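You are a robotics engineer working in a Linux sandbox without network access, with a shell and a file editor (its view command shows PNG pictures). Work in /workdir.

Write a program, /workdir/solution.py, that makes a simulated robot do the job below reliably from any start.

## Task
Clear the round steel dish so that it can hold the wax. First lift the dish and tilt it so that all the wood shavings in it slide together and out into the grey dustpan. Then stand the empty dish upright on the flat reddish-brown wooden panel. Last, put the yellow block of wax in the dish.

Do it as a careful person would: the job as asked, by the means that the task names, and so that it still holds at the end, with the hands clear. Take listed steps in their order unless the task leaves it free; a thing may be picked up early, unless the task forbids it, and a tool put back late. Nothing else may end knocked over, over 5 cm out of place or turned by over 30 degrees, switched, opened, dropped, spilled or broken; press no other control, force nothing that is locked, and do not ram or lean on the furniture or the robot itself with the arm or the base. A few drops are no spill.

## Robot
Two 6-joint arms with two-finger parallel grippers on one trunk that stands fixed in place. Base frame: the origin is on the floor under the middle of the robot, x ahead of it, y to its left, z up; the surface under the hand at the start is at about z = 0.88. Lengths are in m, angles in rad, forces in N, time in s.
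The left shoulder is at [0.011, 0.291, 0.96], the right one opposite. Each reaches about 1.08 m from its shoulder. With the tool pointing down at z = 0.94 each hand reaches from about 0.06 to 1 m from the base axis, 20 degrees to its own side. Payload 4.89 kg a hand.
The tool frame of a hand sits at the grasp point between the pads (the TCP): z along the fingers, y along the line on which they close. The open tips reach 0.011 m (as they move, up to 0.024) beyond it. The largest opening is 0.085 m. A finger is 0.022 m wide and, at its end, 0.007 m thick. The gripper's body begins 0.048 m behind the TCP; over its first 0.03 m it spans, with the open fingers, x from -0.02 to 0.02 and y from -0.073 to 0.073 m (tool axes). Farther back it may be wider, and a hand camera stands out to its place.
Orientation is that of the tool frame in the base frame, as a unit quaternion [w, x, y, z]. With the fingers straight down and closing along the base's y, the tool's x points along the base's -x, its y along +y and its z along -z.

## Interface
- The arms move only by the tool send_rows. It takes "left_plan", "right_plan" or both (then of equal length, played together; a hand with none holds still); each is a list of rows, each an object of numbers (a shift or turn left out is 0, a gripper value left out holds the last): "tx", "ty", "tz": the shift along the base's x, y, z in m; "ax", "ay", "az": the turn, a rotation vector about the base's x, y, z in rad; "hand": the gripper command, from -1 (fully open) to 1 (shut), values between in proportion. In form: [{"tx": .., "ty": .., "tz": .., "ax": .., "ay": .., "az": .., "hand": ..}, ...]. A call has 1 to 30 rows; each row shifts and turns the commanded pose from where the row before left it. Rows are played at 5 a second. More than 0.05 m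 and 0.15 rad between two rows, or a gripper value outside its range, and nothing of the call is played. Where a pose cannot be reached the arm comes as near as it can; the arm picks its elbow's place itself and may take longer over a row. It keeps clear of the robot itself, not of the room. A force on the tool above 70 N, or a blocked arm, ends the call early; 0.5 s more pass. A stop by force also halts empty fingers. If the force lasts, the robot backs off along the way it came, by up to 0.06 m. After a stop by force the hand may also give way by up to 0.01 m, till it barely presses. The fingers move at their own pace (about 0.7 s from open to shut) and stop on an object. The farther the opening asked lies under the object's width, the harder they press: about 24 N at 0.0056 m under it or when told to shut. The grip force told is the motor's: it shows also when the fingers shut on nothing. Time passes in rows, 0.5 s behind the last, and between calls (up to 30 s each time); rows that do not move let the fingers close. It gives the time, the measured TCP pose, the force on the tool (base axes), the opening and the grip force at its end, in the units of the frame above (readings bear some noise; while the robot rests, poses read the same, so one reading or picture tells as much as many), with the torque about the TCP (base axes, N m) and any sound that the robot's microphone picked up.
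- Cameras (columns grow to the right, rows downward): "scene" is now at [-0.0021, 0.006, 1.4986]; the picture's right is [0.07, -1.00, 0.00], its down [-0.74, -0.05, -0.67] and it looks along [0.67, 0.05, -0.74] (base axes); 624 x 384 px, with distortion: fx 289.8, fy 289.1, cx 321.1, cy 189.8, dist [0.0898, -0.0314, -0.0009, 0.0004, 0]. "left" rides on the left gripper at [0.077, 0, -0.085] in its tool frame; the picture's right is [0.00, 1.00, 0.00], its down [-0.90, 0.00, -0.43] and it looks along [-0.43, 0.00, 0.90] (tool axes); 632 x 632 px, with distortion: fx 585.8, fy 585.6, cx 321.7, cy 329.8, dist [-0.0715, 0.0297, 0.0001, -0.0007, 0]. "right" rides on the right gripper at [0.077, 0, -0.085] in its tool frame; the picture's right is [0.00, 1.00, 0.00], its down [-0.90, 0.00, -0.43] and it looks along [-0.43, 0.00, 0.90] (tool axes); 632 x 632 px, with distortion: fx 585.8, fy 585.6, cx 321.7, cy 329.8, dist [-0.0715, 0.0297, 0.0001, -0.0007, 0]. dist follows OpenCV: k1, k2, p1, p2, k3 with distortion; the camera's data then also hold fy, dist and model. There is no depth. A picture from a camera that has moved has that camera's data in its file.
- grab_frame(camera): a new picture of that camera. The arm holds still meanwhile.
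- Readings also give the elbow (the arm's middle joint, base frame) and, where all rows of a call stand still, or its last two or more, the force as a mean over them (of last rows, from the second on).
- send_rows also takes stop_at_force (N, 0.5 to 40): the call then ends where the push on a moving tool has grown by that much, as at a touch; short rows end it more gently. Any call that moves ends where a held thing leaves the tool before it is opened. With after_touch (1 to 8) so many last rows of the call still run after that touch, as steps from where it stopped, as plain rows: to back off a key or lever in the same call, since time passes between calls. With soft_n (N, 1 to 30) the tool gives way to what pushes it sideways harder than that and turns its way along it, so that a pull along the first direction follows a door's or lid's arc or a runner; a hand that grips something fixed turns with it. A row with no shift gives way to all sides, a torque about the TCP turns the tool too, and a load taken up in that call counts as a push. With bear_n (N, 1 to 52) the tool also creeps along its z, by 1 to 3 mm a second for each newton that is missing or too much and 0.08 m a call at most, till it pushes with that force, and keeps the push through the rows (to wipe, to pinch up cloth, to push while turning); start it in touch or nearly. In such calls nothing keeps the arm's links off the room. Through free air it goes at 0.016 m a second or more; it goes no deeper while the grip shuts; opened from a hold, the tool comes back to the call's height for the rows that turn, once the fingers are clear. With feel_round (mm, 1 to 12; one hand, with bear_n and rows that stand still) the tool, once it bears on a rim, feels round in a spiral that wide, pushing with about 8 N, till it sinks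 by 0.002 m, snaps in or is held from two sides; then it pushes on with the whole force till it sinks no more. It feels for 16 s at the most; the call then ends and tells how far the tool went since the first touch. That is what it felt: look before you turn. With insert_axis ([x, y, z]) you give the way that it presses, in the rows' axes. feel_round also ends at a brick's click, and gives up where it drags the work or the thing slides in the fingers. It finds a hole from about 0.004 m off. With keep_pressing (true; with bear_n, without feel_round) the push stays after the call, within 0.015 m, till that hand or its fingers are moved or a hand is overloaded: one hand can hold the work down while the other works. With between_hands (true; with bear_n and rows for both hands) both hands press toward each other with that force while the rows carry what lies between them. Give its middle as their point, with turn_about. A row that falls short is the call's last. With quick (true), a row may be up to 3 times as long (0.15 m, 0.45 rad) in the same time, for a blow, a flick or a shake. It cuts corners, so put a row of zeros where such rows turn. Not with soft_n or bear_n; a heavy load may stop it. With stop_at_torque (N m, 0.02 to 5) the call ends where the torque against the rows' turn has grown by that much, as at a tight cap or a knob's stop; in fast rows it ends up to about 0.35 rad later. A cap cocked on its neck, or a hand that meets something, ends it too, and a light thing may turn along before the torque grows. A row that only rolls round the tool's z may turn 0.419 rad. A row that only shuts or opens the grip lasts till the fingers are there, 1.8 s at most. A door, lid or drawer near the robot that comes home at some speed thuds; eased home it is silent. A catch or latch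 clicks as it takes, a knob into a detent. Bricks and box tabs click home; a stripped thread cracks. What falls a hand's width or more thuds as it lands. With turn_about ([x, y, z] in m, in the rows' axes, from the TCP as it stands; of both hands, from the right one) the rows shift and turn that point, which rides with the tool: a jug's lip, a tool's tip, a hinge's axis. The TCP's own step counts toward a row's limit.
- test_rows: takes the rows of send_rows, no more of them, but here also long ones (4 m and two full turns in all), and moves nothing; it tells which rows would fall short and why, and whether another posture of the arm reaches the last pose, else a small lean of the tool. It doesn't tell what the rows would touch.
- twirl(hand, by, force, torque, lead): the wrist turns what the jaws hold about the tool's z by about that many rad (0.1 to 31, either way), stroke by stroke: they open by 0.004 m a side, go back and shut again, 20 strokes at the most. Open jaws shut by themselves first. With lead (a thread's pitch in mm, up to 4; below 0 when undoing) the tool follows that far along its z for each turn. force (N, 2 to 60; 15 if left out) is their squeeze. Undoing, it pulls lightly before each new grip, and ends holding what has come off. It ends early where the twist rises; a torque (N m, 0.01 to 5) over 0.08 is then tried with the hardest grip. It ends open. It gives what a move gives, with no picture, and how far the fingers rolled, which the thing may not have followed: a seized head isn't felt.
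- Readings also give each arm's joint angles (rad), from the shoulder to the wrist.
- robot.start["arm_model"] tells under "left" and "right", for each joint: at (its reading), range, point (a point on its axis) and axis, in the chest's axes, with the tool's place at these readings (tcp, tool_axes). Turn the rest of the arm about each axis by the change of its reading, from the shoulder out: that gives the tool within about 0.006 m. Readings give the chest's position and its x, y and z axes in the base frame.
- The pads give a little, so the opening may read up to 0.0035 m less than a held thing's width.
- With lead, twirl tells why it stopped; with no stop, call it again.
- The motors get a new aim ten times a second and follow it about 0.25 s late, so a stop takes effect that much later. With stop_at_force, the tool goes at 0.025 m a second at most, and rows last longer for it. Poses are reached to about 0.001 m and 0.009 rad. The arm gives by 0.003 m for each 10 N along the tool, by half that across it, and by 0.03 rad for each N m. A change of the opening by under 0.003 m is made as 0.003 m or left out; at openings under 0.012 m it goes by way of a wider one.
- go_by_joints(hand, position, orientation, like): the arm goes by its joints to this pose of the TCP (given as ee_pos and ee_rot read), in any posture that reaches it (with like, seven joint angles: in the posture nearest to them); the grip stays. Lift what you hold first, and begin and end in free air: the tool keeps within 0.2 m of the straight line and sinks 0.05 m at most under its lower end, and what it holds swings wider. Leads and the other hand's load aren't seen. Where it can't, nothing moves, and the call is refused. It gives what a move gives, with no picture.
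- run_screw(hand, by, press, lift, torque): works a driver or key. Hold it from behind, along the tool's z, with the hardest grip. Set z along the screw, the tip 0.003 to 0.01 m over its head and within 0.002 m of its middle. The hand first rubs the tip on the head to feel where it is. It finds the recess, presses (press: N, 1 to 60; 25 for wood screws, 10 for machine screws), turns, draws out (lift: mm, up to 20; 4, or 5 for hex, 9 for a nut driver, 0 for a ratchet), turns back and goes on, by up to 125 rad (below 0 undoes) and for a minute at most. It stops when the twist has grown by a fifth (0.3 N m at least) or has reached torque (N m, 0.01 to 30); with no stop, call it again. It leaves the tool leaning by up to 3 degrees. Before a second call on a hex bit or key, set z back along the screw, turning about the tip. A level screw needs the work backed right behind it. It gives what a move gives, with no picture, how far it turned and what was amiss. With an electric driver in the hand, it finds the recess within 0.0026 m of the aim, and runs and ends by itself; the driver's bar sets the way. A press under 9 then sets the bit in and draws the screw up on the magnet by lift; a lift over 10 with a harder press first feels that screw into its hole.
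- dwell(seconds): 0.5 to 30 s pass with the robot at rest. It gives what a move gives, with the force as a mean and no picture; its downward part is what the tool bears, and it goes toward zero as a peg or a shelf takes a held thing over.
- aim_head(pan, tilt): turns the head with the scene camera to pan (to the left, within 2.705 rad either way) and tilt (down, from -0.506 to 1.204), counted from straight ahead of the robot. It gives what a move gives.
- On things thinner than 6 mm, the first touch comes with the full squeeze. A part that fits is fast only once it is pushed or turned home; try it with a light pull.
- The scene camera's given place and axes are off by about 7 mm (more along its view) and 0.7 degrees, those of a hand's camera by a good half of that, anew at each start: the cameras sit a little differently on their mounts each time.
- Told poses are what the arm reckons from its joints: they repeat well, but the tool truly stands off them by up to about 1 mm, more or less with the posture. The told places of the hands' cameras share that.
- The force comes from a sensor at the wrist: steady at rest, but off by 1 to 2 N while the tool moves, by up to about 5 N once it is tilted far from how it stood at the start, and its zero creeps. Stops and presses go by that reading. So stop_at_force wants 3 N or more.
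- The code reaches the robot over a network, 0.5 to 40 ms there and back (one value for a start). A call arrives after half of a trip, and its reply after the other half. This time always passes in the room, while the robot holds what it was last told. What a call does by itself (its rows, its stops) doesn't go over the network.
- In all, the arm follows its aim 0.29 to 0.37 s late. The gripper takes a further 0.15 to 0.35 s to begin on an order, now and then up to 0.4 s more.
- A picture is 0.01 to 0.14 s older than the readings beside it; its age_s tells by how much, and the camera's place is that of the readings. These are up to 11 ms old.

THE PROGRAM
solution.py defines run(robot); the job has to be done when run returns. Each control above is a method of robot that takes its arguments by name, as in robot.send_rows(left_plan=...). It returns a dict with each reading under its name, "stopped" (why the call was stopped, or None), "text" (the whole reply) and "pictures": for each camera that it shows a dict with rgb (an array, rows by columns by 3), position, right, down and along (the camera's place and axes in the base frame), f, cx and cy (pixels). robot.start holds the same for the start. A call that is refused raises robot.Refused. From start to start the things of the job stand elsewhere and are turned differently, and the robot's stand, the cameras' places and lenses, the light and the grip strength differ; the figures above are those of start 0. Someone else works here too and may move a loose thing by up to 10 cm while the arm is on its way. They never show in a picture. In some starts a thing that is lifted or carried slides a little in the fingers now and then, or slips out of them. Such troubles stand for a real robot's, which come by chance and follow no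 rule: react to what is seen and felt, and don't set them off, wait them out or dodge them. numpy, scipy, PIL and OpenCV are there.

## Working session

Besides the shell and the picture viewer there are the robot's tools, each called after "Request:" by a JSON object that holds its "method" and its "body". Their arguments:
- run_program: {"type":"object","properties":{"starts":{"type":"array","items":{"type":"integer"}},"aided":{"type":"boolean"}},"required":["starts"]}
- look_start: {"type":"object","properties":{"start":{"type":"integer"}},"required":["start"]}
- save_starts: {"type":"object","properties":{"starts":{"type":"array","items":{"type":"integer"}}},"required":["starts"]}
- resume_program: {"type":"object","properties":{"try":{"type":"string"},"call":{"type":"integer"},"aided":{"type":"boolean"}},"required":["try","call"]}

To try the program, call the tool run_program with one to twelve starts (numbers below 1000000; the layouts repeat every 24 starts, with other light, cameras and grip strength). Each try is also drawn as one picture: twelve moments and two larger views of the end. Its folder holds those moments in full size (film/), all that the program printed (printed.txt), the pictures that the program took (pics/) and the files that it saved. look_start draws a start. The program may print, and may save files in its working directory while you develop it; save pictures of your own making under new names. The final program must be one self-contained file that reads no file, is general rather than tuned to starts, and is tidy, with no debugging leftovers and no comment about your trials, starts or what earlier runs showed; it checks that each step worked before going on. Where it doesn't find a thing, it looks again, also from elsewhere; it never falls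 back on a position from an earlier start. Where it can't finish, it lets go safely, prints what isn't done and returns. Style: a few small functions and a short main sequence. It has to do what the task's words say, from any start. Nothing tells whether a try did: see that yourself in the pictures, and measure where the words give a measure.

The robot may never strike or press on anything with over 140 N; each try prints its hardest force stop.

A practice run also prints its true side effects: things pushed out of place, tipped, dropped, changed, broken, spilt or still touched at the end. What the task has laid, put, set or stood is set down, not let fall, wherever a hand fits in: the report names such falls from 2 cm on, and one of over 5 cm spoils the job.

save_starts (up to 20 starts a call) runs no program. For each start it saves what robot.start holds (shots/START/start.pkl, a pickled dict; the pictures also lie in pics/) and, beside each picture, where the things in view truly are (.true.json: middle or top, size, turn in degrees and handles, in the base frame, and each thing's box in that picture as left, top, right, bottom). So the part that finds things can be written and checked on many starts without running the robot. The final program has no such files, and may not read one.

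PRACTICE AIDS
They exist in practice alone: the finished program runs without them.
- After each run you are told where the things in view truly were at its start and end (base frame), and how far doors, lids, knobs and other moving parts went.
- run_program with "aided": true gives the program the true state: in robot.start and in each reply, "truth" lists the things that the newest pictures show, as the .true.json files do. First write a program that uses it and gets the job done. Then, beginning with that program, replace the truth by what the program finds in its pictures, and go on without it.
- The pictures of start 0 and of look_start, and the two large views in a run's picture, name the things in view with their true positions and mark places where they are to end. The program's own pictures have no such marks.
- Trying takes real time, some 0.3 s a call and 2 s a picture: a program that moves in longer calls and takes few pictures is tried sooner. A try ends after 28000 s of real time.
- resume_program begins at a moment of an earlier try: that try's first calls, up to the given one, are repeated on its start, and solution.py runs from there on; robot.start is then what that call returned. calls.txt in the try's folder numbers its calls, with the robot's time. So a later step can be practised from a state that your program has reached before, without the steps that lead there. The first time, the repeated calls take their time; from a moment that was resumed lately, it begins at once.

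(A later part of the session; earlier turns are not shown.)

Request:
{"method": "run_program", "body": {"starts": [25,26,32,33,34,42], "aided": true}}

```text
start 25: the program ran to its end; ended at 110 s after 47 calls; force stops 0; side effects: none; picture: runs/009_start25/film.png
truly, at the start (base frame, m): steel oil dish middle [0.788, -0.25, 0.9], turned -55.0 degrees; dustpan middle [0.461, -0.204, 0.912], turned -88.0 degrees; wood shaving middle [0.792, -0.267, 0.896], turned -54.0 degrees; wood shaving middle [0.777, -0.241, 0.893], turned -53.0 degrees; wood shaving middle [0.81, -0.235, 0.895], turned -55.0 degrees; cherry panel middle [0.867, 0.108, 0.889], turned 130.0 degrees; beeswax block middle [0.683, 0.042, 0.891], turned 70.0 degrees; sanding block middle [0.51, 0.11, 0.895], turned -100.0 degrees
truly, at the end (base frame, m): steel oil dish middle [0.868, 0.11, 0.918], turned 31.0 degrees; dustpan middle [0.461, -0.204, 0.912], turned -88.0 degrees; wood shaving middle [0.519, -0.226, 0.893], turned -178.0 degrees; wood shaving middle [0.479, -0.23, 0.89], turned -89.0 degrees; wood shaving middle [0.441, -0.248, 0.894], turned -82.0 degrees; cherry panel middle [0.867, 0.108, 0.889], turned 130.0 degrees; beeswax block middle [0.868, 0.109, 0.916], turned 22.0 degrees
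Done: the shavings are poured out, and the dish stands on the panel with the wax in it.

start 26: the program ran to its end; ended at 577 s after 230 calls; force stops 0; side effects: none; picture: runs/009_start26/film.png
truly, at the start (base frame, m): steel oil dish middle [0.894, -0.164, 0.9], turned -129.0 degrees; dustpan middle [0.596, -0.109, 0.912], turned -7.0 degrees; wood shaving middle [0.879, -0.172, 0.896], turned -129.0 degrees; wood shaving middle [0.9, -0.151, 0.893], turned -127.0 degrees; wood shaving middle [0.915, -0.181, 0.895], turned -129.0 degrees; cherry panel middle [0.885, 0.044, 0.889], turned -9.0 degrees; beeswax block middle [0.835, 0.278, 0.891], turned 20.0 degrees; sanding block middle [0.56, 0.11, 0.895], turned -100.0 degrees; diamond sharpening stone middle [0.55, 0.4, 0.893], turned -179.0 degrees; leather strop middle [0.679, 0.356, 0.888], turned 179.0 degrees; short pine board middle [0.373, 0.42, 0.89], turned 180.0 degrees
truly, at the end (base frame, m): steel oil dish middle [0.889, -0.154, 0.9], turned -133.0 degrees; dustpan middle [0.596, -0.109, 0.912], turned -7.0 degrees; wood shaving middle [0.625, -0.073, 0.894], turned 158.0 degrees; wood shaving middle [0.661, -0.098, 0.89], turned -116.0 degrees; wood shaving middle [0.66, -0.072, 0.892], turned -58.0 degrees; cherry panel middle [0.885, 0.044, 0.889], turned -9.0 degrees; beeswax block middle [0.835, 0.278, 0.891], turned 20.0 degrees
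Looking again: the right hand fell short.
Looking again: the right hand fell short.
Looking again: the dish slipped out of the fingers.
Looking again: the right hand fell short.
Looking again: the right hand fell short.
Looking again: the right hand fell short.
Looking again: the right hand fell short.
Looking again: the right hand fell short.
Looking again: the right hand fell short.
Looking again: the right hand fell short.
Not done: emptying the dish, standing it on the panel, putting the wax in

start 32: the program ran to its end; ended at 117 s after 48 calls; force stops 0; side effects: none; picture: runs/009_start32/film.png
truly, at the start (base frame, m): steel oil dish middle [0.866, -0.338, 0.9], turned 22.0 degrees; dustpan middle [0.389, -0.264, 0.912], turned 44.0 degrees; wood shaving middle [0.883, -0.338, 0.896], turned 22.0 degrees; wood shaving middle [0.855, -0.347, 0.893], turned 24.0 degrees; wood shaving middle [0.856, -0.313, 0.895], turned 22.0 degrees; cherry panel middle [0.831, 0.284, 0.889], turned -131.0 degrees; beeswax block middle [0.64, 0.098, 0.891], turned 107.0 degrees; sanding block middle [0.51, 0.06, 0.895], turned -100.0 degrees
truly, at the end (base frame, m): steel oil dish middle [0.839, 0.282, 0.918], turned 130.0 degrees; dustpan middle [0.389, -0.264, 0.912], turned 44.0 degrees; wood shaving middle [0.496, -0.205, 0.896], turned 68.0 degrees; wood shaving middle [0.537, -0.261, 0.891], turned 131.0 degrees; wood shaving middle [0.414, -0.247, 0.893], turned 73.0 degrees; cherry panel middle [0.831, 0.284, 0.889], turned -131.0 degrees; beeswax block middle [0.839, 0.281, 0.916], turned 123.0 degrees
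Done: the shavings are poured out, and the dish stands on the panel with the wax in it.

start 33: the program ran to its end; ended at 113 s after 47 calls; force stops 0; side effects: none; picture: runs/009_start33/film.png
truly, at the start (base frame, m): steel oil dish middle [0.872, -0.209, 0.9], turned 69.0 degrees; dustpan middle [0.442, -0.21, 0.912], turned 125.0 degrees; wood shaving middle [0.884, -0.196, 0.896], turned 69.0 degrees; wood shaving middle [0.87, -0.223, 0.893], turned 71.0 degrees; wood shaving middle [0.847, -0.199, 0.895], turned 69.0 degrees; cherry panel middle [0.878, 0.105, 0.889], turned -90.0 degrees; beeswax block middle [0.802, -0.064, 0.891], turned 21.0 degrees; sanding block middle [0.51, 0.11, 0.895], turned -100.0 degrees; diamond sharpening stone middle [0.5, 0.4, 0.893], turned -179.0 degrees; leather strop middle [0.629, 0.356, 0.888], turned 179.0 degrees
truly, at the end (base frame, m): steel oil dish middle [0.88, 0.102, 0.918], turned 154.0 degrees; dustpan middle [0.442, -0.21, 0.912], turned 125.0 degrees; wood shaving middle [0.441, -0.205, 0.892], turned 4.0 degrees; wood shaving middle [0.426, -0.185, 0.89], turned 143.0 degrees; wood shaving middle [0.403, -0.218, 0.894], turned 68.0 degrees; cherry panel middle [0.878, 0.105, 0.889], turned -90.0 degrees; beeswax block middle [0.88, 0.102, 0.916], turned 20.0 degrees
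Done: the shavings are poured out, and the dish stands on the panel with the wax in it.

start 34: the program ran to its end; ended at 623 s after 232 calls; force stops 0; side effects: none; picture: runs/009_start34/film.png
truly, at the start (base frame, m): steel oil dish middle [0.911, -0.246, 0.9], turned 33.0 degrees; dustpan middle [0.433, -0.146, 0.912], turned 13.0 degrees; wood shaving middle [0.928, -0.243, 0.896], turned 33.0 degrees; wood shaving middle [0.902, -0.257, 0.893], turned 35.0 degrees; wood shaving middle [0.897, -0.224, 0.895], turned 33.0 degrees; cherry panel middle [0.837, 0.049, 0.889], turned -108.0 degrees; beeswax block middle [0.759, 0.323, 0.891], turned -107.0 degrees; sanding block middle [0.51, 0.16, 0.895], turned -100.0 degrees; diamond sharpening stone middle [0.5, 0.45, 0.893], turned -179.0 degrees
truly, at the end (base frame, m): steel oil dish middle [0.927, -0.232, 0.9], turned 16.0 degrees; dustpan middle [0.433, -0.146, 0.912], turned 13.0 degrees; wood shaving middle [0.47, -0.138, 0.893], turned -73.0 degrees; wood shaving middle [0.425, -0.12, 0.89], turned -149.0 degrees; wood shaving middle [0.408, -0.134, 0.891], turned 133.0 degrees; cherry panel middle [0.837, 0.049, 0.889], turned -108.0 degrees; beeswax block middle [0.759, 0.323, 0.891], turned -107.0 degrees
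Looking again: the right hand fell short.
Looking again: the right hand fell short.
Looking again: the right hand fell short.
Looking again: the right hand fell short.
Looking again: the right hand fell short.
Looking again: the right hand fell short.
Looking again: the right hand fell short.
Looking again: the right hand fell short.
Looking again: the right hand fell short.
Looking again: the right hand fell short.
Not done: emptying the dish, standing it on the panel, putting the wax in

start 42: the program ran to its end; ended at 120 s after 48 calls; force stops 0; side effects: none; picture: runs/009_start42/film.png
truly, at the start (base frame, m): steel oil dish middle [0.81, -0.253, 0.9], turned 59.0 degrees; dustpan middle [0.55, -0.245, 0.912], turned -66.0 degrees; wood shaving middle [0.824, -0.243, 0.896], turned 59.0 degrees; wood shaving middle [0.806, -0.266, 0.893], turned 61.0 degrees; wood shaving middle [0.787, -0.239, 0.895], turned 59.0 degrees; cherry panel middle [0.931, 0.219, 0.889], turned 171.0 degrees; beeswax block middle [0.782, -0.075, 0.891], turned 140.0 degrees; sanding block middle [0.56, 0.06, 0.895], turned -100.0 degrees; short pine board middle [0.373, 0.37, 0.89], turned 180.0 degrees
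truly, at the end (base frame, m): steel oil dish middle [0.929, 0.196, 0.918], turned -171.0 degrees; dustpan middle [0.55, -0.245, 0.912], turned -66.0 degrees; wood shaving middle [0.566, -0.259, 0.893], turned 29.0 degrees; wood shaving middle [0.639, -0.332, 0.891], turned 55.0 degrees; wood shaving middle [0.578, -0.312, 0.893], turned 134.0 degrees; cherry panel middle [0.931, 0.219, 0.889], turned 171.0 degrees; beeswax block middle [0.93, 0.196, 0.916], turned 160.0 degrees
Done: the shavings are poured out, and the dish stands on the panel with the wax in it.
```

```bash
cd /workdir; for s in 26 34; do cut -c1-170 runs/009_start$s/log.txt | grep -v locate | sed -n '7,42p'; done; grep -B8 -A3 slipped runs/009_start26/log.txt | cut -c1-170; grep litter runs/009_start32/log.txt | tail -1;  grep litter runs/009_start42/log.txt | tail -1; grep GRIP runs/009_start42/log.txt
```

```text
  3 grab_frame {'camera': 'scene'}
  4 grab_frame {'camera': 'right'}
  5 grab_frame {'camera': 'left'}
      GRIP dish right lean 21 room +0.014 cam +0.24 yaw 90 ('dustpan', 'panel')
  6 t=15.1 r n=1 [0.2993, -0.2855, 1.4396] w=0.0204 F=[-0.3, -0.3, -0.5] hand=0.53
  7 t=19.5 r n=19 [0.8733, -0.2498, 1.0355] w=0.0204 F=[-0.6, -0.9, 0.3]
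  8 grab_frame {'camera': 'right'}
      refine dish (8, 'right') [ 0.895 -0.166  0.88 ] tilt 0 score 0.46 moved 9 err [ 1. -2.]
  9 t=24.9 r n=18 [0.8645, -0.2161, 0.9546] w=0.0204 F=[0.3, -0.2, 1.2]
 10 grab_frame {'camera': 'right'}
      refine dish (10, 'right') [ 0.895 -0.165  0.88 ] tilt 0 score 0.35 moved 1 err [ 1. -1.]
 11 t=27.9 r n=7 [0.8646, -0.2019, 0.9217] w=0.0204 F=[-0.1, -0.4, 0.7]
 12 t=29.1 r n=1 [0.8646, -0.2018, 0.9214] w=0.0055 F=[0.0, -0.2, 1.2] hand=1.00
        T dish [0.894, -0.165, 0.902] yaw -130.0 tilt 2
 13 t=31.3 r n=8 [0.8645, -0.2023, 1.0062] w=0.0055 F=[-0.1, -0.5, -0.5]
        T dish [0.894, -0.165, 0.986] yaw -130.0 tilt 2
 14 t=33.7 r n=9 [0.6145, -0.2199, 1.0074] w=0.0055 F=[0.1, -0.2, 0.1]
        T dish [0.638, -0.179, 0.987] yaw -121.0 tilt 2
 15 grab_frame {'camera': 'right'}
      refine dustpan (15, 'right') [ 0.633 -0.115  0.88 ] tilt 0 score 0.05 moved 17 err [ 2. -2.] dyaw 1
 16 t=40.5 r n=30 [0.6192, -0.1508, 0.9987] w=0.0055 F=[-0.5, -0.8, -0.7]
        T dish [0.65, -0.16, 0.958] yaw -159.0 tilt 79
 17 t=43.7 r n=13 [0.6115, -0.0998, 1.0348] w=0.0055 F=[-1.8, -0.9, 0.9]
        T dish [0.645, -0.129, 1.009] yaw 161.0 tilt 115
 18 t=45.1 r n=4 [0.611, -0.0995, 1.0346] w=0.0055 F=[-1.7, -0.8, 0.8]
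 19 t=46.0 r n=18 [0.611, -0.0995, 1.0345] w=0.0055 F=[-2.0, -0.9, 0.8]
>>> Looking again: the right hand fell short.
 20 t=46.8 r n=1 [0.611, -0.0995, 1.0345] w=0.0055 F=[-2.1, -0.8, 0.6]
 21 t=51.2 r n=19 [0.8642, -0.2022, 1.0069] w=0.0055 F=[-0.4, -0.1, 0.4]
        T dish [0.894, -0.165, 0.988] yaw -130.0 tilt 2
 22 t=52.6 r n=4 [0.8644, -0.2022, 0.9607] w=0.0055 F=[-0.3, -0.3, 0.4]
        T dish [0.894, -0.165, 0.941] yaw -129.0 tilt 2
 23 t=57.5 r n=25 [0.8645, -0.2021, 0.9213] w=0.0055 F=[-0.5, -0.3, 1.6] STOP stopped in row 22 (right hand): the force on the tool changed by as mu
        T dish [0.894, -0.165, 0.901] yaw -129.0 tilt 2
 24 t=58.7 r n=1 [0.8646, -0.2021, 0.9213] w=0.0187 F=[0.1, -0.5, 1.3] hand=0.56
        T dish [0.894, -0.165, 0.9] yaw -129.0 tilt 0
  3 grab_frame {'camera': 'scene'}
  4 grab_frame {'camera': 'right'}
  5 grab_frame {'camera': 'left'}
      GRIP dish right lean 16 room +0.017 cam -0.00 yaw 80 ('dustpan', 'panel')
  6 t=15.9 r n=1 [0.2996, -0.2855, 1.4395] w=0.0196 F=[0.0, 0.3, -0.2] hand=0.53
  7 t=20.4 r n=19 [0.892, -0.3257, 1.0396] w=0.0196 F=[-0.1, -0.5, -1.2]
  8 grab_frame {'camera': 'right'}
      refine dish (8, 'right') [ 0.913 -0.246  0.88 ] tilt 0 score 0.41 moved 6 err [2. 0.]
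  9 t=26.0 r n=18 [0.9037, -0.302, 0.956] w=0.0196 F=[0.1, 0.2, -0.5]
 10 grab_frame {'camera': 'right'}
      refine dish (10, 'right') [ 0.913 -0.247  0.88 ] tilt 0 score 0.27 moved 1 err [ 2. -1.]
 11 t=29.5 r n=8 [0.904, -0.2947, 0.9235] w=0.0196 F=[0.8, -0.1, 0.3]
 12 t=30.7 r n=1 [0.904, -0.2947, 0.9233] w=0.0052 F=[0.2, -0.3, 0.4] hand=1.00
 13 t=33.0 r n=8 [0.9037, -0.2946, 1.0077] w=0.0052 F=[0.6, 0.4, -1.5]
        T dish [0.912, -0.246, 0.985] yaw 31.0 tilt 1
 14 t=36.5 r n=14 [0.504, -0.2474, 1.0082] w=0.0052 F=[1.3, 0.6, -1.2]
        T dish [0.493, -0.201, 0.987] yaw 54.0 tilt 1
 15 grab_frame {'camera': 'right'}
      refine dustpan (15, 'right') [ 0.447 -0.143  0.88 ] tilt 0 score 0.05 moved 19 err [-20.  -4.] dyaw -2
 16 t=43.3 r n=30 [0.4658, -0.1715, 1.0087] w=0.0052 F=[-1.7, -2.4, 4.7]
        T dish [0.47, -0.182, 0.959] yaw 21.0 tilt 81
 17 t=46.4 r n=13 [0.4541, -0.1213, 1.0298] w=0.0052 F=[-2.1, -3.7, 6.7]
        T dish [0.464, -0.154, 0.992] yaw -4.0 tilt 111
 18 t=47.3 r n=17 [0.4542, -0.121, 1.0307] w=0.0052 F=[-1.7, -3.9, 6.5]
>>> Looking again: the right hand fell short.
 19 t=48.1 r n=1 [0.4542, -0.121, 1.0306] w=0.0052 F=[-1.9, -3.6, 6.6]
 20 t=52.8 r n=20 [0.9038, -0.2949, 1.0093] w=0.0052 F=[-0.2, 0.4, -0.9]
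        T dish [0.912, -0.246, 0.986] yaw 31.0 tilt 1
 21 t=54.3 r n=4 [0.9044, -0.2954, 0.9628] w=0.0052 F=[0.2, -0.1, -1.0]
        T dish [0.912, -0.246, 0.94] yaw 31.0 tilt 1
 22 t=59.1 r n=25 [0.9047, -0.295, 0.9234] w=0.0052 F=[-0.2, -1.0, 0.3] STOP stopped in row 22 (right hand): the force on the tool changed by as mu
        T dish [0.913, -0.246, 0.901] yaw 31.0 tilt 1
 23 t=60.4 r n=1 [0.9047, -0.295, 0.9234] w=0.0181 F=[0.2, -0.3, 0.0] hand=0.57
 24 t=62.5 r n=7 [0.8985, -0.3276, 1.0384] w=0.0181 F=[0.3, -0.4, -0.7]
 25 t=67.0 r n=19 [0.2995, -0.2864, 1.4394] w=0.0181 F=[0.9, 0.0, -0.7]
 26 grab_frame {'camera': 'scene'}
      refine dish (56, 'right') [ 0.893 -0.167  0.88 ] tilt 0 score 0.40 moved 16 err [ 1. -2.]
 57 t=143.6 r n=17 [0.8732, -0.2227, 0.9536] w=0.0209 F=[0.0, 0.4, 1.1]
 58 grab_frame {'camera': 'right'}
      refine dish (58, 'right') [ 0.893 -0.166  0.88 ] tilt 0 score 0.32 moved 1 err [ 1. -1.]
 59 t=146.8 r n=8 [0.8699, -0.2087, 0.9223] w=0.0209 F=[-0.1, 0.2, 0.9]
 60 t=148.2 r n=1 [0.8699, -0.2087, 0.9224] w=0.0048 F=[0.2, 0.5, 0.8] hand=1.00
 61 t=149.9 r n=8 [0.87, -0.2083, 0.9845] w=0.0 F=[-0.2, 0.3, 0.7] STOP stopped in row 6 (right hand): the held thing left the tool; the comma
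        T dish [0.895, -0.16, 0.9] yaw -135.0 tilt 0
>>> Looking again: the dish slipped out of the fingers.
 62 t=154.3 r n=19 [0.2998, -0.2867, 1.44] w=0.0 F=[0.3, -0.1, 0.6]
 63 grab_frame {'camera': 'scene'}
 64 grab_frame {'camera': 'right'}
      litter (27, 'right') 0.000 shavings(pan) [(0.083, -0.032, 0.896)]
      litter (28, 'right') 0.000 shavings(pan) [(-0.016, 0.009, 0.893), (0.081, 0.046, 0.891)]
      GRIP dish right lean 38 room +0.012 cam +0.54 yaw -70 ('dustpan', 'panel')
      GRIP wax left lean 11 room +0.027 cam -0.20 yaw -40 ('dish',)
```

```bash
cd /workdir && ls && cat p1_base.py && cat p3_move.py
```

```text
body.py
dev.py
dv.py
f1.py
f2.py
f3.py
f4.py
f5.py
final.py
kin.py
lib0.py
m0.png
m1.png
m2.png
m3.png
mk.sh
mont.py
motion.py
old_p1.py
old_p2.py
old_p3.py
old_p4.py
p1_base.py
p2_see.py
p3_move.py
p4_job.py
pics
plan_test.py
runs
shots
show.py
solution.py
start0
summ.py
t1.py
t10.py
t11.py
t12.py
t13.py
t14.py
t2.py
t3.py
t4.py
t5.py
t6.py
t7.py
t8.py
t9.py
v.png
"""Pour the shavings into the dustpan, stand the dish on the panel, put the wax in the dish."""
from collections import namedtuple
from contextlib import suppress
from itertools import product

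import cv2
import numpy as np
from scipy.spatial.transform import Rotation

BENCH = 0.88
PANEL = (0.15, 0.22, 0.018)
WAX = (0.06, 0.032, 0.022)
RIM_RADIUS, RIM_HEIGHT, WALL_SLOPE, DISH_FLOOR = 0.0495, 0.040, 0.28, 0.007
LIFT = 0.085                   # carried things pass over all that lies on the bench
HOVER = 0.12                   # from this far back the hand's camera overlooks a grip
FINGERTIP = 0.023              # reach of nearly shut fingers beyond the TCP
CLEAN = 0.04                   # less litter than this is an empty dish
TRIES = 10
SIDES = {"right": 1, "left": -1}
YAWS = np.radians(np.arange(-180, 180, 5))


class Failed(Exception):
    """A step did not work."""


def require(condition, problem):
    if not condition:
        raise Failed(problem)


# ---------------------------------------------------------------- geometry

def pose(place=(0, 0, 0), turn=(0, 0, 0)):
    matrix = np.eye(4)
    matrix[:3, :3] = Rotation.from_rotvec(turn).as_matrix()
    matrix[:3, 3] = place
    return matrix


def spins(yaws):
    return np.array([pose(turn=[0, 0, yaw]) for yaw in yaws])


def raised(tool, height):
    return pose([0, 0, height]) @ tool


def backed(tool, distance):
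    return tool @ pose([0, 0, -distance])


def carried(frame, points):
    return np.asarray(points) @ frame[:3, :3].T + frame[:3, 3]


def gap(start, end):
    """Shift and rotation vector from one pose to another."""
    return end[:3, 3] - start[:3, 3], Rotation.from_matrix(end[:3, :3] @ start[:3, :3].T).as_rotvec()


def apart(one, other):
    return np.linalg.norm(one[:2, 3] - other[:2, 3])


def box(length, width, height, x=0.0, z=0.0):
    return np.array([[x + i * length / 2, j * width / 2, z + k * height]
                     for i in (-1, 1) for j in (-1, 1) for k in (0, 1)])


DOWN = pose(turn=[0, np.pi, 0])


def posture(side, tools):
    """Elbow-up posture of an arm for tool poses; the left arm mirrors the right one."""
    mirror, shoulder = np.array([1, SIDES[side], 1]), np.array([0.06, -0.42, 0.96])
    x, z = tools[..., :3, 0] * mirror, tools[..., :3, 2] * mirror
    centre = tools[..., :3, 3] * mirror - 0.242 * z - shoulder
    offset = np.arcsin(np.minimum(0.134 / np.hypot(centre[..., 0], centre[..., 1]), 1))
    pan = np.arctan2(centre[..., 1], centre[..., 0]) - offset
    ahead = np.stack([np.cos(pan), np.sin(pan), 0 * pan], -1)
    across = np.cross([0, 0, 1], ahead)
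    link = np.cross(z, across)
    bend = np.linalg.norm(link, axis=-1)
    link = link / bend[..., None]
    wrist = centre - 0.1 * link
    out, up = (wrist * ahead).sum(-1), wrist[..., 2]
    roll = np.arctan2((x * np.cross(link, z)).sum(-1), -(x * link).sum(-1))
    joints = [(point + shoulder) * mirror for point in (0.138 * across, wrist - 0.127 * across, wrist, centre)]
    return dict(pan=pan, stretch=np.hypot(out, up), out=out, up=up, bend=bend, roll=roll, joints=joints)


def margin(side, tools):
    """Room left to the arm's reach, the bench, the wrist's singularity and its stop; below 0 is none."""
    arm = posture(side, np.asarray(tools))
    return np.min([0.810 - arm["stretch"], 0.5 * (arm["out"] - 0.12), arm["up"] - 0.08, 0.15 * (arm["pan"] + 0.3),
                   0.15 * (arm["bend"] - 0.4), 0.1 * (2.85 - abs(arm["roll"]))], axis=0)


# ---------------------------------------------------------------- grips and paths

def pinch(lean, flip):
    """Tool pose on the dish's wall, in a frame of the dish whose x is the way it pours."""
    wall = pose([0.002 - RIM_RADIUS, 0, RIM_HEIGHT], [0, -WALL_SLOPE, 0]) @ pose([0, 0, -0.01])
    tool = wall @ pose(turn=[0, 0, flip * np.pi / 2]) @ pose(turn=[0, lean, 0]) @ backed(DOWN, FINGERTIP - 0.01)
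    return pose(turn=[0, 0, -np.arctan2(tool[1, 2], tool[0, 2])]) @ tool


def clasp(lean):
    """Tool pose across the wax's width, with the fingertips just clear of the ground."""
    return pose([0, 0, 0.004 + 0.011 * abs(np.sin(lean))], [0, lean, 0]) @ backed(DOWN, FINGERTIP)


# tool poses in the thing's frame, opening to go round it, least and most width when held, and balls that cover it
Grasp = namedtuple("Grasp", "grips opening widths balls")
GRASPS = {
    "dish": Grasp([pinch(lean, flip) for lean in (0, 0.25, 0.45, 0.6) for flip in (1, -1)],
                  0.02, (0.001, 0.009), [[0, 0, 0.025, 0.055]]),
    "wax": Grasp([clasp(lean) for lean in (0, -0.2, 0.2, -0.4, 0.4, -0.55, 0.55)],
                 0.052, (0.015, 0.038), [[x, 0, 0.01, 0.024] for x in (-0.018, 0, 0.018)]),
}
# turns and shifts about each thing that serve as well
LEEWAY = {"dish": spins(YAWS), "wax": spins([0, np.pi]), "bench": spins(YAWS),
          "panel": np.vstack([pose([0, y, 0]) @ spins(YAWS) for y in (0, -0.04, 0.04)]),
          "dustpan": np.vstack([pose([0.012, y, 0]) @ spins(YAWS) for y in (0, -0.03, 0.03)])}
# balls (x, y, z, radius) that cover the fingertips, the knuckles, the camera and the wrist
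HAND = np.array([[0, 0, 0.01, 0.017], [0, 0.04, -0.06, 0.022], [0, -0.04, -0.06, 0.022],
                 [0.077, 0, -0.085, 0.025], [0, 0, -0.27, 0.05]])
# the top edges of the dustpan's walls and handle
WALLS = np.vstack([np.linspace(start, end, 12) for start, end in (
    ([-0.075, -0.12, 0.06], [-0.075, 0.12, 0.06]), ([-0.075, 0, 0.06], [-0.2, 0, 0.06]),
    ([-0.05, -0.12, 0.06], [0.136, -0.12, 0.01]), ([-0.05, 0.12, 0.06], [0.136, 0.12, 0.01]))])
Plan = namedtuple("Plan", "cost room side grip frame")


def tipped(grip, tilt):
    """Tool pose that tips the dish over its lip, low over the dustpan but with the hand above its walls."""
    lip = np.interp(tilt, [0.4, 1.2], [LIFT + RIM_HEIGHT, 0.032])
    tool = pose([-0.02, 0, lip], [0, tilt, 0]) @ pose([-RIM_RADIUS, 0, -RIM_HEIGHT]) @ grip
    return raised(tool, max(0, 0.072 - min(carried(tool, HAND[:, :3])[:, 2] - HAND[:, 3])))


def path_at(target, grip):
    """Tool poses, about the target's place, that pour a held thing into it or set it down there."""
    if target == "dustpan":
        return [tipped(grip, tilt) for tilt in np.linspace(0, 2.05, 15)]
    down = raised(grip, {"bench": 0, "panel": PANEL[2], "dish": DISH_FLOOR}[target])
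    return [raised(down, LIFT - 0.01), down, backed(down, HOVER)]


def home(side):
    return pose([0.3, -0.286 * SIDES[side], 1.44]) @ DOWN


def clearance(tools, obstacles):
    """How far the hand stays from some points, for each path of tool poses."""
    centres = np.einsum("...ij,kj->...ki", tools[..., :3, :3], HAND[:, :3]) + tools[..., None, :3, 3]
    distances = np.linalg.norm(centres[..., None, :] - np.reshape(obstacles, (-1, 3)), axis=-1) - HAND[:, 3:]
    return distances.min(axis=(1, 2, 3), initial=1)


def best_turn(side, start, name, frame, path, obstacles=()):
    """Cost, room and frame of the easiest way to lay a path about a thing: in reach, upright and clear."""
    changes = LEEWAY[name]
    tools = frame @ changes[:, None] @ np.array(path)
    room = margin(side, tools).min(axis=1)
    cost = (np.interp(room, [-1, 0, 0.015, 0.1], [4, 0.03, 0.002, 0])
            + 0.001 * abs(posture(side, tools[:, 0])["roll"] - posture(side, start)["roll"])
            + 0.006 * np.arccos(np.minimum(1, -tools[:, 0, 2, 2]))
            + 0.2 * abs(changes[:, 1, 3])
            + 0.4 * np.maximum(0, 0.03 - clearance(tools, obstacles)))
    if name == "dustpan":
        cost += 0.005 * changes[:, 0, 0]      # rather pour toward its back than toward its lip
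    best = np.argmin(cost)
    return cost[best], room[best], frame @ changes[best]


def choose_grip(name, targets, places, obstacles):
    """The hand, grip and turned frame that reach a thing and then its targets most easily."""
    plans = []
    for side, grip in product(SIDES, GRASPS[name].grips):
        path = [grip, backed(grip, HOVER), raised(grip, LIFT)]
        legs = [best_turn(side, home(side), name, places[name], path, obstacles)]
        legs += [best_turn(side, home(side), target, places[target], path_at(target, grip)) for target in targets]
        costs, rooms, frames = zip(*legs)
        plans.append(Plan(sum(costs), min(rooms), side, grip, frames[0]))
    return min(plans, key=lambda plan: plan.cost)


def route(side, start, end, step):
    """Poses straight from start to end that keep a load level and turn the way round that the wrist allows."""
    *_, z, w = Rotation.from_rotvec(gap(start, end)[1]).as_quat()
    short, routes = 2 * np.arctan(z / w), []
    for yaw in (short, short - np.copysign(2 * np.pi, short)):
        shift, swing = end[:3, 3] - start[:3, 3], gap(pose(turn=[0, 0, yaw]) @ start, end)[1]
        count = int(max(np.linalg.norm(shift) / step, (abs(yaw) + np.linalg.norm(swing)) / 0.12)) + 1
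        routes.append([pose(start[:3, 3] + part * shift, part * swing) @ pose(turn=[0, 0, part * yaw])
                       @ pose(-start[:3, 3]) @ start for part in np.arange(1, count + 1) / count])
    return min(routes, key=lambda poses: (abs(posture(side, np.array(poses))["roll"]).max() > 3.0, len(poses)))


# ---------------------------------------------------------------- moving

Load = namedtuple("Load", "name grip origin")


class Hand:
    """One arm with its gripper and what that holds."""

    def __init__(self, robot, side):
        self.robot, self.side, self.load = robot, side, None
        self.read(robot.start)
        self.camera_shift = camera_shift(View(robot.start["pictures"][side]), self.pose, self.width)

    def read(self, reply):
        w, x, y, z = reply[f"{self.side}_ee_rot"]
        self.pose = pose(reply[f"{self.side}_ee_pos"], Rotation.from_quat([x, y, z, w]).as_rotvec())
        self.width, self.elbow = reply[f"{self.side}_width"], np.array(reply[f"{self.side}_elbow"])

    def balls(self, sought):
        balls = arm_balls(self.side, self.pose, self.elbow, self.width)
        if self.load and self.load.name != sought:
            frame = self.pose @ np.linalg.inv(self.load.grip)
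            balls += [[*carried(frame, ball[:3]), ball[3]] for ball in GRASPS[self.load.name].balls]
        return balls

    def send(self, rows, **options):
        """Play rows, and tell why they were stopped if they were."""
        for first in range(0, len(rows), 30):
            reply = self.robot.send_rows(**{f"{self.side}_plan": rows[first:first + 30]}, **options)
            self.read(reply)
            if self.load and self.width < GRASPS[self.load.name].widths[0]:
                name, self.load = self.load.name, None
                raise Failed(f"the {name} slipped out of the fingers")
            if reply["stopped"]:
                return reply["stopped"]
        return None

    def open_to(self, width):
        self.send([{"hand": float(np.clip(1 - 2 * width / 0.085, -1, 1))}])

    def follow(self, targets, step=0.04, swing=0.125, **options):
        rows = []
        for start, end in zip([self.pose, *targets], targets):
            shift, turn = gap(start, end)
            count = int(max(np.linalg.norm(shift) / step, np.linalg.norm(turn) / swing)) + 1
            rows += [dict(zip(("tx", "ty", "tz", "ax", "ay", "az"), (np.r_[shift, turn] / count).tolist()))] * count
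        return self.send(rows, **options)

    def move(self, targets, **pace):
        stopped = self.follow(targets, **pace)
        require(not stopped, f"the {self.side} hand was stopped: {stopped}")
        shift, turn = np.linalg.norm(gap(self.pose, targets[-1]), axis=1)
        require(shift < 0.008 and turn < 0.06, f"the {self.side} hand fell short")

    def travel(self, target):
        self.move(route(self.side, self.pose, target, 0.03 if self.load else 0.039))

    def creep(self, targets):
        """Move gently; tells whether the hand got there without a touch."""
        self.follow(targets, step=0.005, stop_at_force=5)
        return np.linalg.norm(gap(self.pose, targets[-1])[0]) < 0.005

    def set_down(self, target):
        """Lower the load until it touches at about the right height, let go of it and draw back."""
        self.move([raised(target, 0.04)], step=0.015)
        touched = self.follow([raised(target, -0.01)], step=0.002, stop_at_force=3)
        require(touched and self.pose[2, 3] < target[2, 3] + 0.025, f"the {self.load.name} does not come to rest")
        self.let_go()

    def let_go(self):
        self.load = None
        self.open_to(self.width + 0.013)
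        self.follow([backed(self.pose, 0.03), backed(self.pose, HOVER)], step=0.02)

    def park(self):
        """Put a load back where it came from and go out of the way, high beside the head."""
        if self.load:
            with suppress(Failed):
                self.follow([raised(self.pose, 0.02)])
                self.travel(raised(self.load.origin, LIFT))
                self.set_down(self.load.origin)
        if self.load:
            with suppress(Failed):
                self.follow([raised(self.pose, BENCH - self.pose[2, 3])], step=0.004, stop_at_force=4)
        if self.load or self.pose[2, 3] < BENCH + 0.09:
            self.let_go()
        if np.linalg.norm(gap(self.pose, home(self.side))[0]) > 0.01:
            self.follow(route(self.side, self.pose, home(self.side), 0.039))
```

```bash
cd /workdir && cat p4_job.py && cat dev.py && cat mk.sh
```

```text
# ---------------------------------------------------------------- the job

class Workshop:
    """The robot at the bench, where it last saw each thing, and how far the job has come."""

    def __init__(self, robot):
        self.robot, self.places, self.bumps = robot, {}, []
        self.emptied = self.stood = False
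        self.hands = {side: Hand(robot, side) for side in SIDES}
        self.wood = {camera: View(picture, self.balls()).wood_colour()
                     for camera, picture in robot.start["pictures"].items()}

    def balls(self, sought=None):
        return [ball for hand in self.hands.values() for ball in hand.balls(sought)]

    def park(self):
        for hand in self.hands.values():
            hand.park()

    def view(self, camera, sought=None):
        picture, hand = self.robot.grab_frame(camera=camera)["pictures"][camera], self.hands.get(camera)
        shift = hand.pose[:3, :3] @ hand.camera_shift if hand else 0
        return View(picture, self.balls(sought), self.wood[camera], shift)

    def lookouts(self):
        """Views of the bench, first from the head and the parked hands, then from the turned head."""
        self.park()
        yield [self.view(camera) for camera in ("scene", *SIDES)]
        for pan in (-0.5, 0.5, 0.0):
            self.robot.aim_head(pan=pan, tilt=0.8)
            yield [self.view("scene")]

    def on_panel(self, frame, inset=0.0):
        x, y, _ = carried(np.linalg.inv(self.places["panel"]), frame[:3, 3])
        return abs(x) < PANEL[0] / 2 - inset and abs(y) < PANEL[1] / 2 - inset

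    def sight(self, name, view):
        """Score and frame of a thing anywhere on the bench or on the panel."""
        score, frame = locate(name, view, pose([0.62, 0, BENCH]), 0.65)
        if name in GRASPS and "panel" in self.places and self.on_panel(frame):
            return locate(name, view, pose([*frame[:2, 3], BENCH + PANEL[2]]), 0.08)
        return score, frame

    def search(self, *names):
        """Find each thing from where it shows best."""
        missing = list(names)
        for views in self.lookouts():
            for name in list(missing):
                score, frame = max((self.sight(name, view) for view in views), key=lambda fit: fit[0])
                if score > MODELS[name].sure:
                    self.places[name] = frame
                    missing.remove(name)
            if not missing:
                return
        raise Failed(f"the {missing[0]} is nowhere to be seen")

    def confirm(self, name, view, reach):
        """Find a thing again in a hand's view, close to where it was thought to be."""
        score, frame = refine(name, view, self.places[name], reach)
        require(score > MODELS[name].faint, f"the {name} is not where it should be")
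        self.places[name] = frame

    def plan(self, name, *targets):
        return choose_grip(name, targets, self.places, [*carried(self.places["dustpan"], WALLS), *self.bumps])

    def hover(self, name, plan):
        """Bring the open hand over a thing and look at it from there."""
        hand, self.places[name] = self.hands[plan.side], plan.frame
        hand.open_to(GRASPS[name].opening)
        hand.travel(backed(plan.frame @ plan.grip, HOVER))
        self.confirm(name, self.view(hand.side), 0.06)
        return hand

    def approach(self, hand, name, tools):
        if not hand.creep(tools):
            self.bumps.append(carried(hand.pose, HAND[0, :3]))
            raise Failed(f"the fingers do not get round the {name}")

    def pick(self, name, plan):
        """Take hold of a thing, with a last look from close by, and lift it."""
        hand, (least, most) = self.hover(name, plan), GRASPS[name].widths
        self.approach(hand, name, [backed(self.places[name] @ plan.grip, 0.035)])
        self.confirm(name, self.view(hand.side), 0.012)
        tool = self.places[name] @ plan.grip
        self.approach(hand, name, [backed(tool, 0.03), tool])
        hand.open_to(0)
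        require(least < hand.width < most, f"the fingers missed the {name}")
        hand.load = Load(name, plan.grip, hand.pose)
        hand.move([raised(hand.pose, LIFT)], step=0.012)
        return hand

    def carry(self, hand, target):
        """Bring the load over a target and look at that once more; gives the tool's path there."""
        path, before = path_at(target, hand.load.grip), self.places[target]
        aim = best_turn(hand.side, hand.pose, target, before, path)[2]
        hand.travel(aim @ path[0])
        if target in MODELS:
            self.confirm(target, self.view(hand.side), 0.04)
        return list(pose(gap(before, self.places[target])[0]) @ aim @ path)

    def pour(self, hand):
        """Tip the held dish over the dustpan and right it again; once more if it does not look empty."""
        path = self.carry(hand, "dustpan")
        for _ in range(2):
            try:
                hand.move(path, swing=0.05)
                hand.send([{}] * 4)
            finally:
                hand.move([raised(hand.pose, 0.015), path[0]])
            view, held = self.view(hand.side, "dish"), np.linalg.inv(hand.load.grip)
            if min(litter(view, backed(hand.pose, -slid) @ held) for slid in (0, 0.005, 0.01, 0.015)) < CLEAN:
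                self.emptied = True
                return

    def deliver(self, name, target, by=()):
        """Set a thing down at its target, by way of the dustpan if asked; gives the hand's view of it there."""
        plan = self.plan(name, *by, target)
        if plan.room < 0.005:
            target, self.places["bench"] = "bench", free_spot(self.view("scene"))
            plan = self.plan(name, *by, target)
        hand = self.pick(name, plan)
        if by:
            self.pour(hand)
        tool = self.carry(hand, target)[1]
        hand.set_down(tool)
        require(target != "bench", f"the {name} has to change hands")
        self.places[name] = tool @ np.linalg.inv(plan.grip)
        return self.view(hand.side)

    def dish_stands(self):
        return self.on_panel(self.places["dish"], 0.03) and self.places["dish"][2, 2] > np.cos(0.15)

    def wax_in_dish(self, view):
        self.confirm("dish", view, 0.04)
        self.confirm("wax", view, 0.03)
        return apart(self.places["wax"], self.places["dish"]) < 0.03


def clear_dish(shop):
    view = shop.deliver("dish", "panel", by=() if shop.emptied else ["dustpan"])
    shop.confirm("dish", view, 0.04)
    shop.emptied = litter(view, shop.places["dish"]) < CLEAN
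    require(shop.emptied, "shavings are left in the dish")
    shop.stood = shop.dish_stands()
    require(shop.stood, "the dish does not stand well on the panel")


def put_wax(shop):
    shop.search("wax")
    if apart(shop.places["wax"], shop.places["dish"]) < 0.08:
        if shop.wax_in_dish(shop.view(shop.hover("wax", shop.plan("wax")).side)):
            return
        shop.park()
    require(shop.wax_in_dish(shop.deliver("wax", "dish")), "the wax is not in the dish")


def run(robot):
    shop = Workshop(robot)
    for _ in range(TRIES):
        try:
            shop.search("dustpan", "panel", "dish")
            if not (shop.stood and shop.on_panel(shop.places["dish"])):
                clear_dish(shop)
            put_wax(shop)
            shop.park()
            print("Done: the shavings are poured out, and the dish stands on the panel with the wax in it.")
            return
        except (Failed, robot.Refused) as problem:
            print(f"Looking again: {problem}.")
    shop.park()
    steps = {"emptying the dish": shop.emptied, "standing it on the panel": shop.stood, "putting the wax in": False}
    print("Not done:", ", ".join(step for step, done in steps.items() if not done))


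# ================================================================ DEV HARNESS
import pickle as _pk, time as _time
_LOG = open('log.txt', 'w')
_TN = {'dustpan': 'dustpan', 'panel': 'cherry panel', 'dish': 'steel oil dish', 'wax': 'beeswax block'}
_T = {}; _REC = []; _N = [0]; _NOW = [0.0]; _SHAV = []
_print = print
def _log(*a): _print(*a, file=_LOG, flush=True)
def print(*a): _log('>>>', *a); _print(*a)
def _txy(n):
    t = _T[n]; y = np.radians(t['yaw'])
    return np.array(t['centre'][:2]) + (0.035 * np.array([np.cos(y), np.sin(y)]) if n == 'dustpan' else 0)
def _truth(rep):
    for t in rep.get('truth') or []:
        for n, tn in _TN.items():
            if t['name'] == tn:
                old = _T.get(n); _T[n] = t
                if old is None or np.abs(np.array(old['centre']) - t['centre']).max() > 0.0015 or abs(old['tilt'] - t['tilt']) > 1:
                    _log(f"        T {n} {t['centre']} yaw {t['yaw']} tilt {t['tilt']}")
    sh = [t['centre'] for t in rep.get('truth') or [] if t['name'] == 'wood shaving']
    if sh: _SHAV[:] = sh
class _Robot:
    def __init__(s, r): s._r = r; s.start = r.start; s.Refused = r.Refused; _truth(r.start)
    def __getattr__(s, name):
        f = getattr(s._r, name)
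        def g(**k):
            rep = f(**k); _N[0] += 1
            if name == 'send_rows':
                side = 'left' if 'left_plan' in k else 'right'; rows = k[side + '_plan']; _NOW[0] = rep['t']
                _log(f"{_N[0]:3d} t={rep['t']:.1f} {side[0]} n={len(rows)} {rep[side+'_ee_pos']} w={rep[side+'_width']} F={rep[side+'_force']}" + (f" hand={rows[0]['hand']:.2f}" if 'hand' in rows[0] else '') + (f" STOP {rep['stopped'][:70]}" if rep['stopped'] else '') + (' SOUND ' + rep['text'][rep['text'].find('ound'):][:80].replace('\n',' ') if 'ound' in rep['text'] else ''))
            else: _log(f'{_N[0]:3d}', name, k)
            _truth(rep)
            return rep
        return g
_view0 = Workshop.view
def _view(self, camera, sought=None):
    v = _view0(self, camera, sought); v.tag = (_N[0], camera); return v
Workshop.view = _view
_depth = [0]
def _wrap(f, kind):
    def g(*args):
        name, view, guess, *a = args
        _depth[0] += 1; score, p = f(*args); _depth[0] -= 1
        if _depth[0] == 0:
            e = f"err {np.round(1000*(carried(p,[0,0,0.02 if name=='dish' else 0])[:2]-_txy(name)))}" if name in _T else ''
            if name in _T and MODELS[name].turns:
                per = MODELS[name].turns; e += f" dyaw {np.degrees((np.arctan2(p[1,0],p[0,0])-np.radians(_T[name]['yaw'])+per/2)%per-per/2):.0f}"
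            _log(f"      {kind} {name} {view.tag} {np.round(p[:3,3],3)} tilt {np.degrees(np.arccos(min(1,p[2,2]))):.0f} score {score:.2f} moved {1000*apart(p,guess):.0f} {e}")
            _REC.append(dict(kind=kind, name=name, tag=view.tag, balls=view.balls, wood=view.wood, eye=view.eye, guess=guess, args=a, found=p, score=score, truth=dict(_T[name]) if name in _T else None))
        return score, p
    return g
locate = _wrap(locate, 'locate'); refine = _wrap(refine, 'refine')
_litter0 = litter
def litter(view, dish):
    r = _litter0(view, dish)
    rel = ''
    if 'dustpan' in _T:
        y = np.radians(_T['dustpan']['yaw']); M = np.array([[np.cos(y), np.sin(y)], [-np.sin(y), np.cos(y)]])
        rel = [(*np.round(M @ (np.array(c[:2]) - _txy('dustpan')), 3).tolist(), c[2]) for c in _SHAV]
    _log(f"      litter {view.tag} {r:.3f} shavings(pan) {rel}")
    _REC.append(dict(kind='litter', name='dish', tag=view.tag, balls=view.balls, wood=view.wood, eye=view.eye, found=dish, score=r))
    return r
_choose0 = choose_grip
def choose_grip(name, targets, places, obstacles):
    p = _choose0(name, targets, places, obstacles)
    _log(f"      GRIP {name} {p.side} lean {np.degrees(np.arccos(-p.grip[2,2])):.0f} room {p.room:+.3f} cam {p.grip[2,0]:+.2f} yaw {np.degrees(np.arctan2(p.frame[1,0],p.frame[0,0])):.0f} {targets}")
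    return p
_run0 = run
def run(robot):
    try: _run0(_Robot(robot))
    finally: _pk.dump(_REC, open('rec.pkl', 'wb'))
cat p1_base.py p2_see.py p3_move.py p4_job.py > final.py
if [ "$1" = dev ]; then cat final.py dev.py > solution.py; else cp final.py solution.py; fi
python -c "import solution" && rm -f log.txt && wc -l final.py
```

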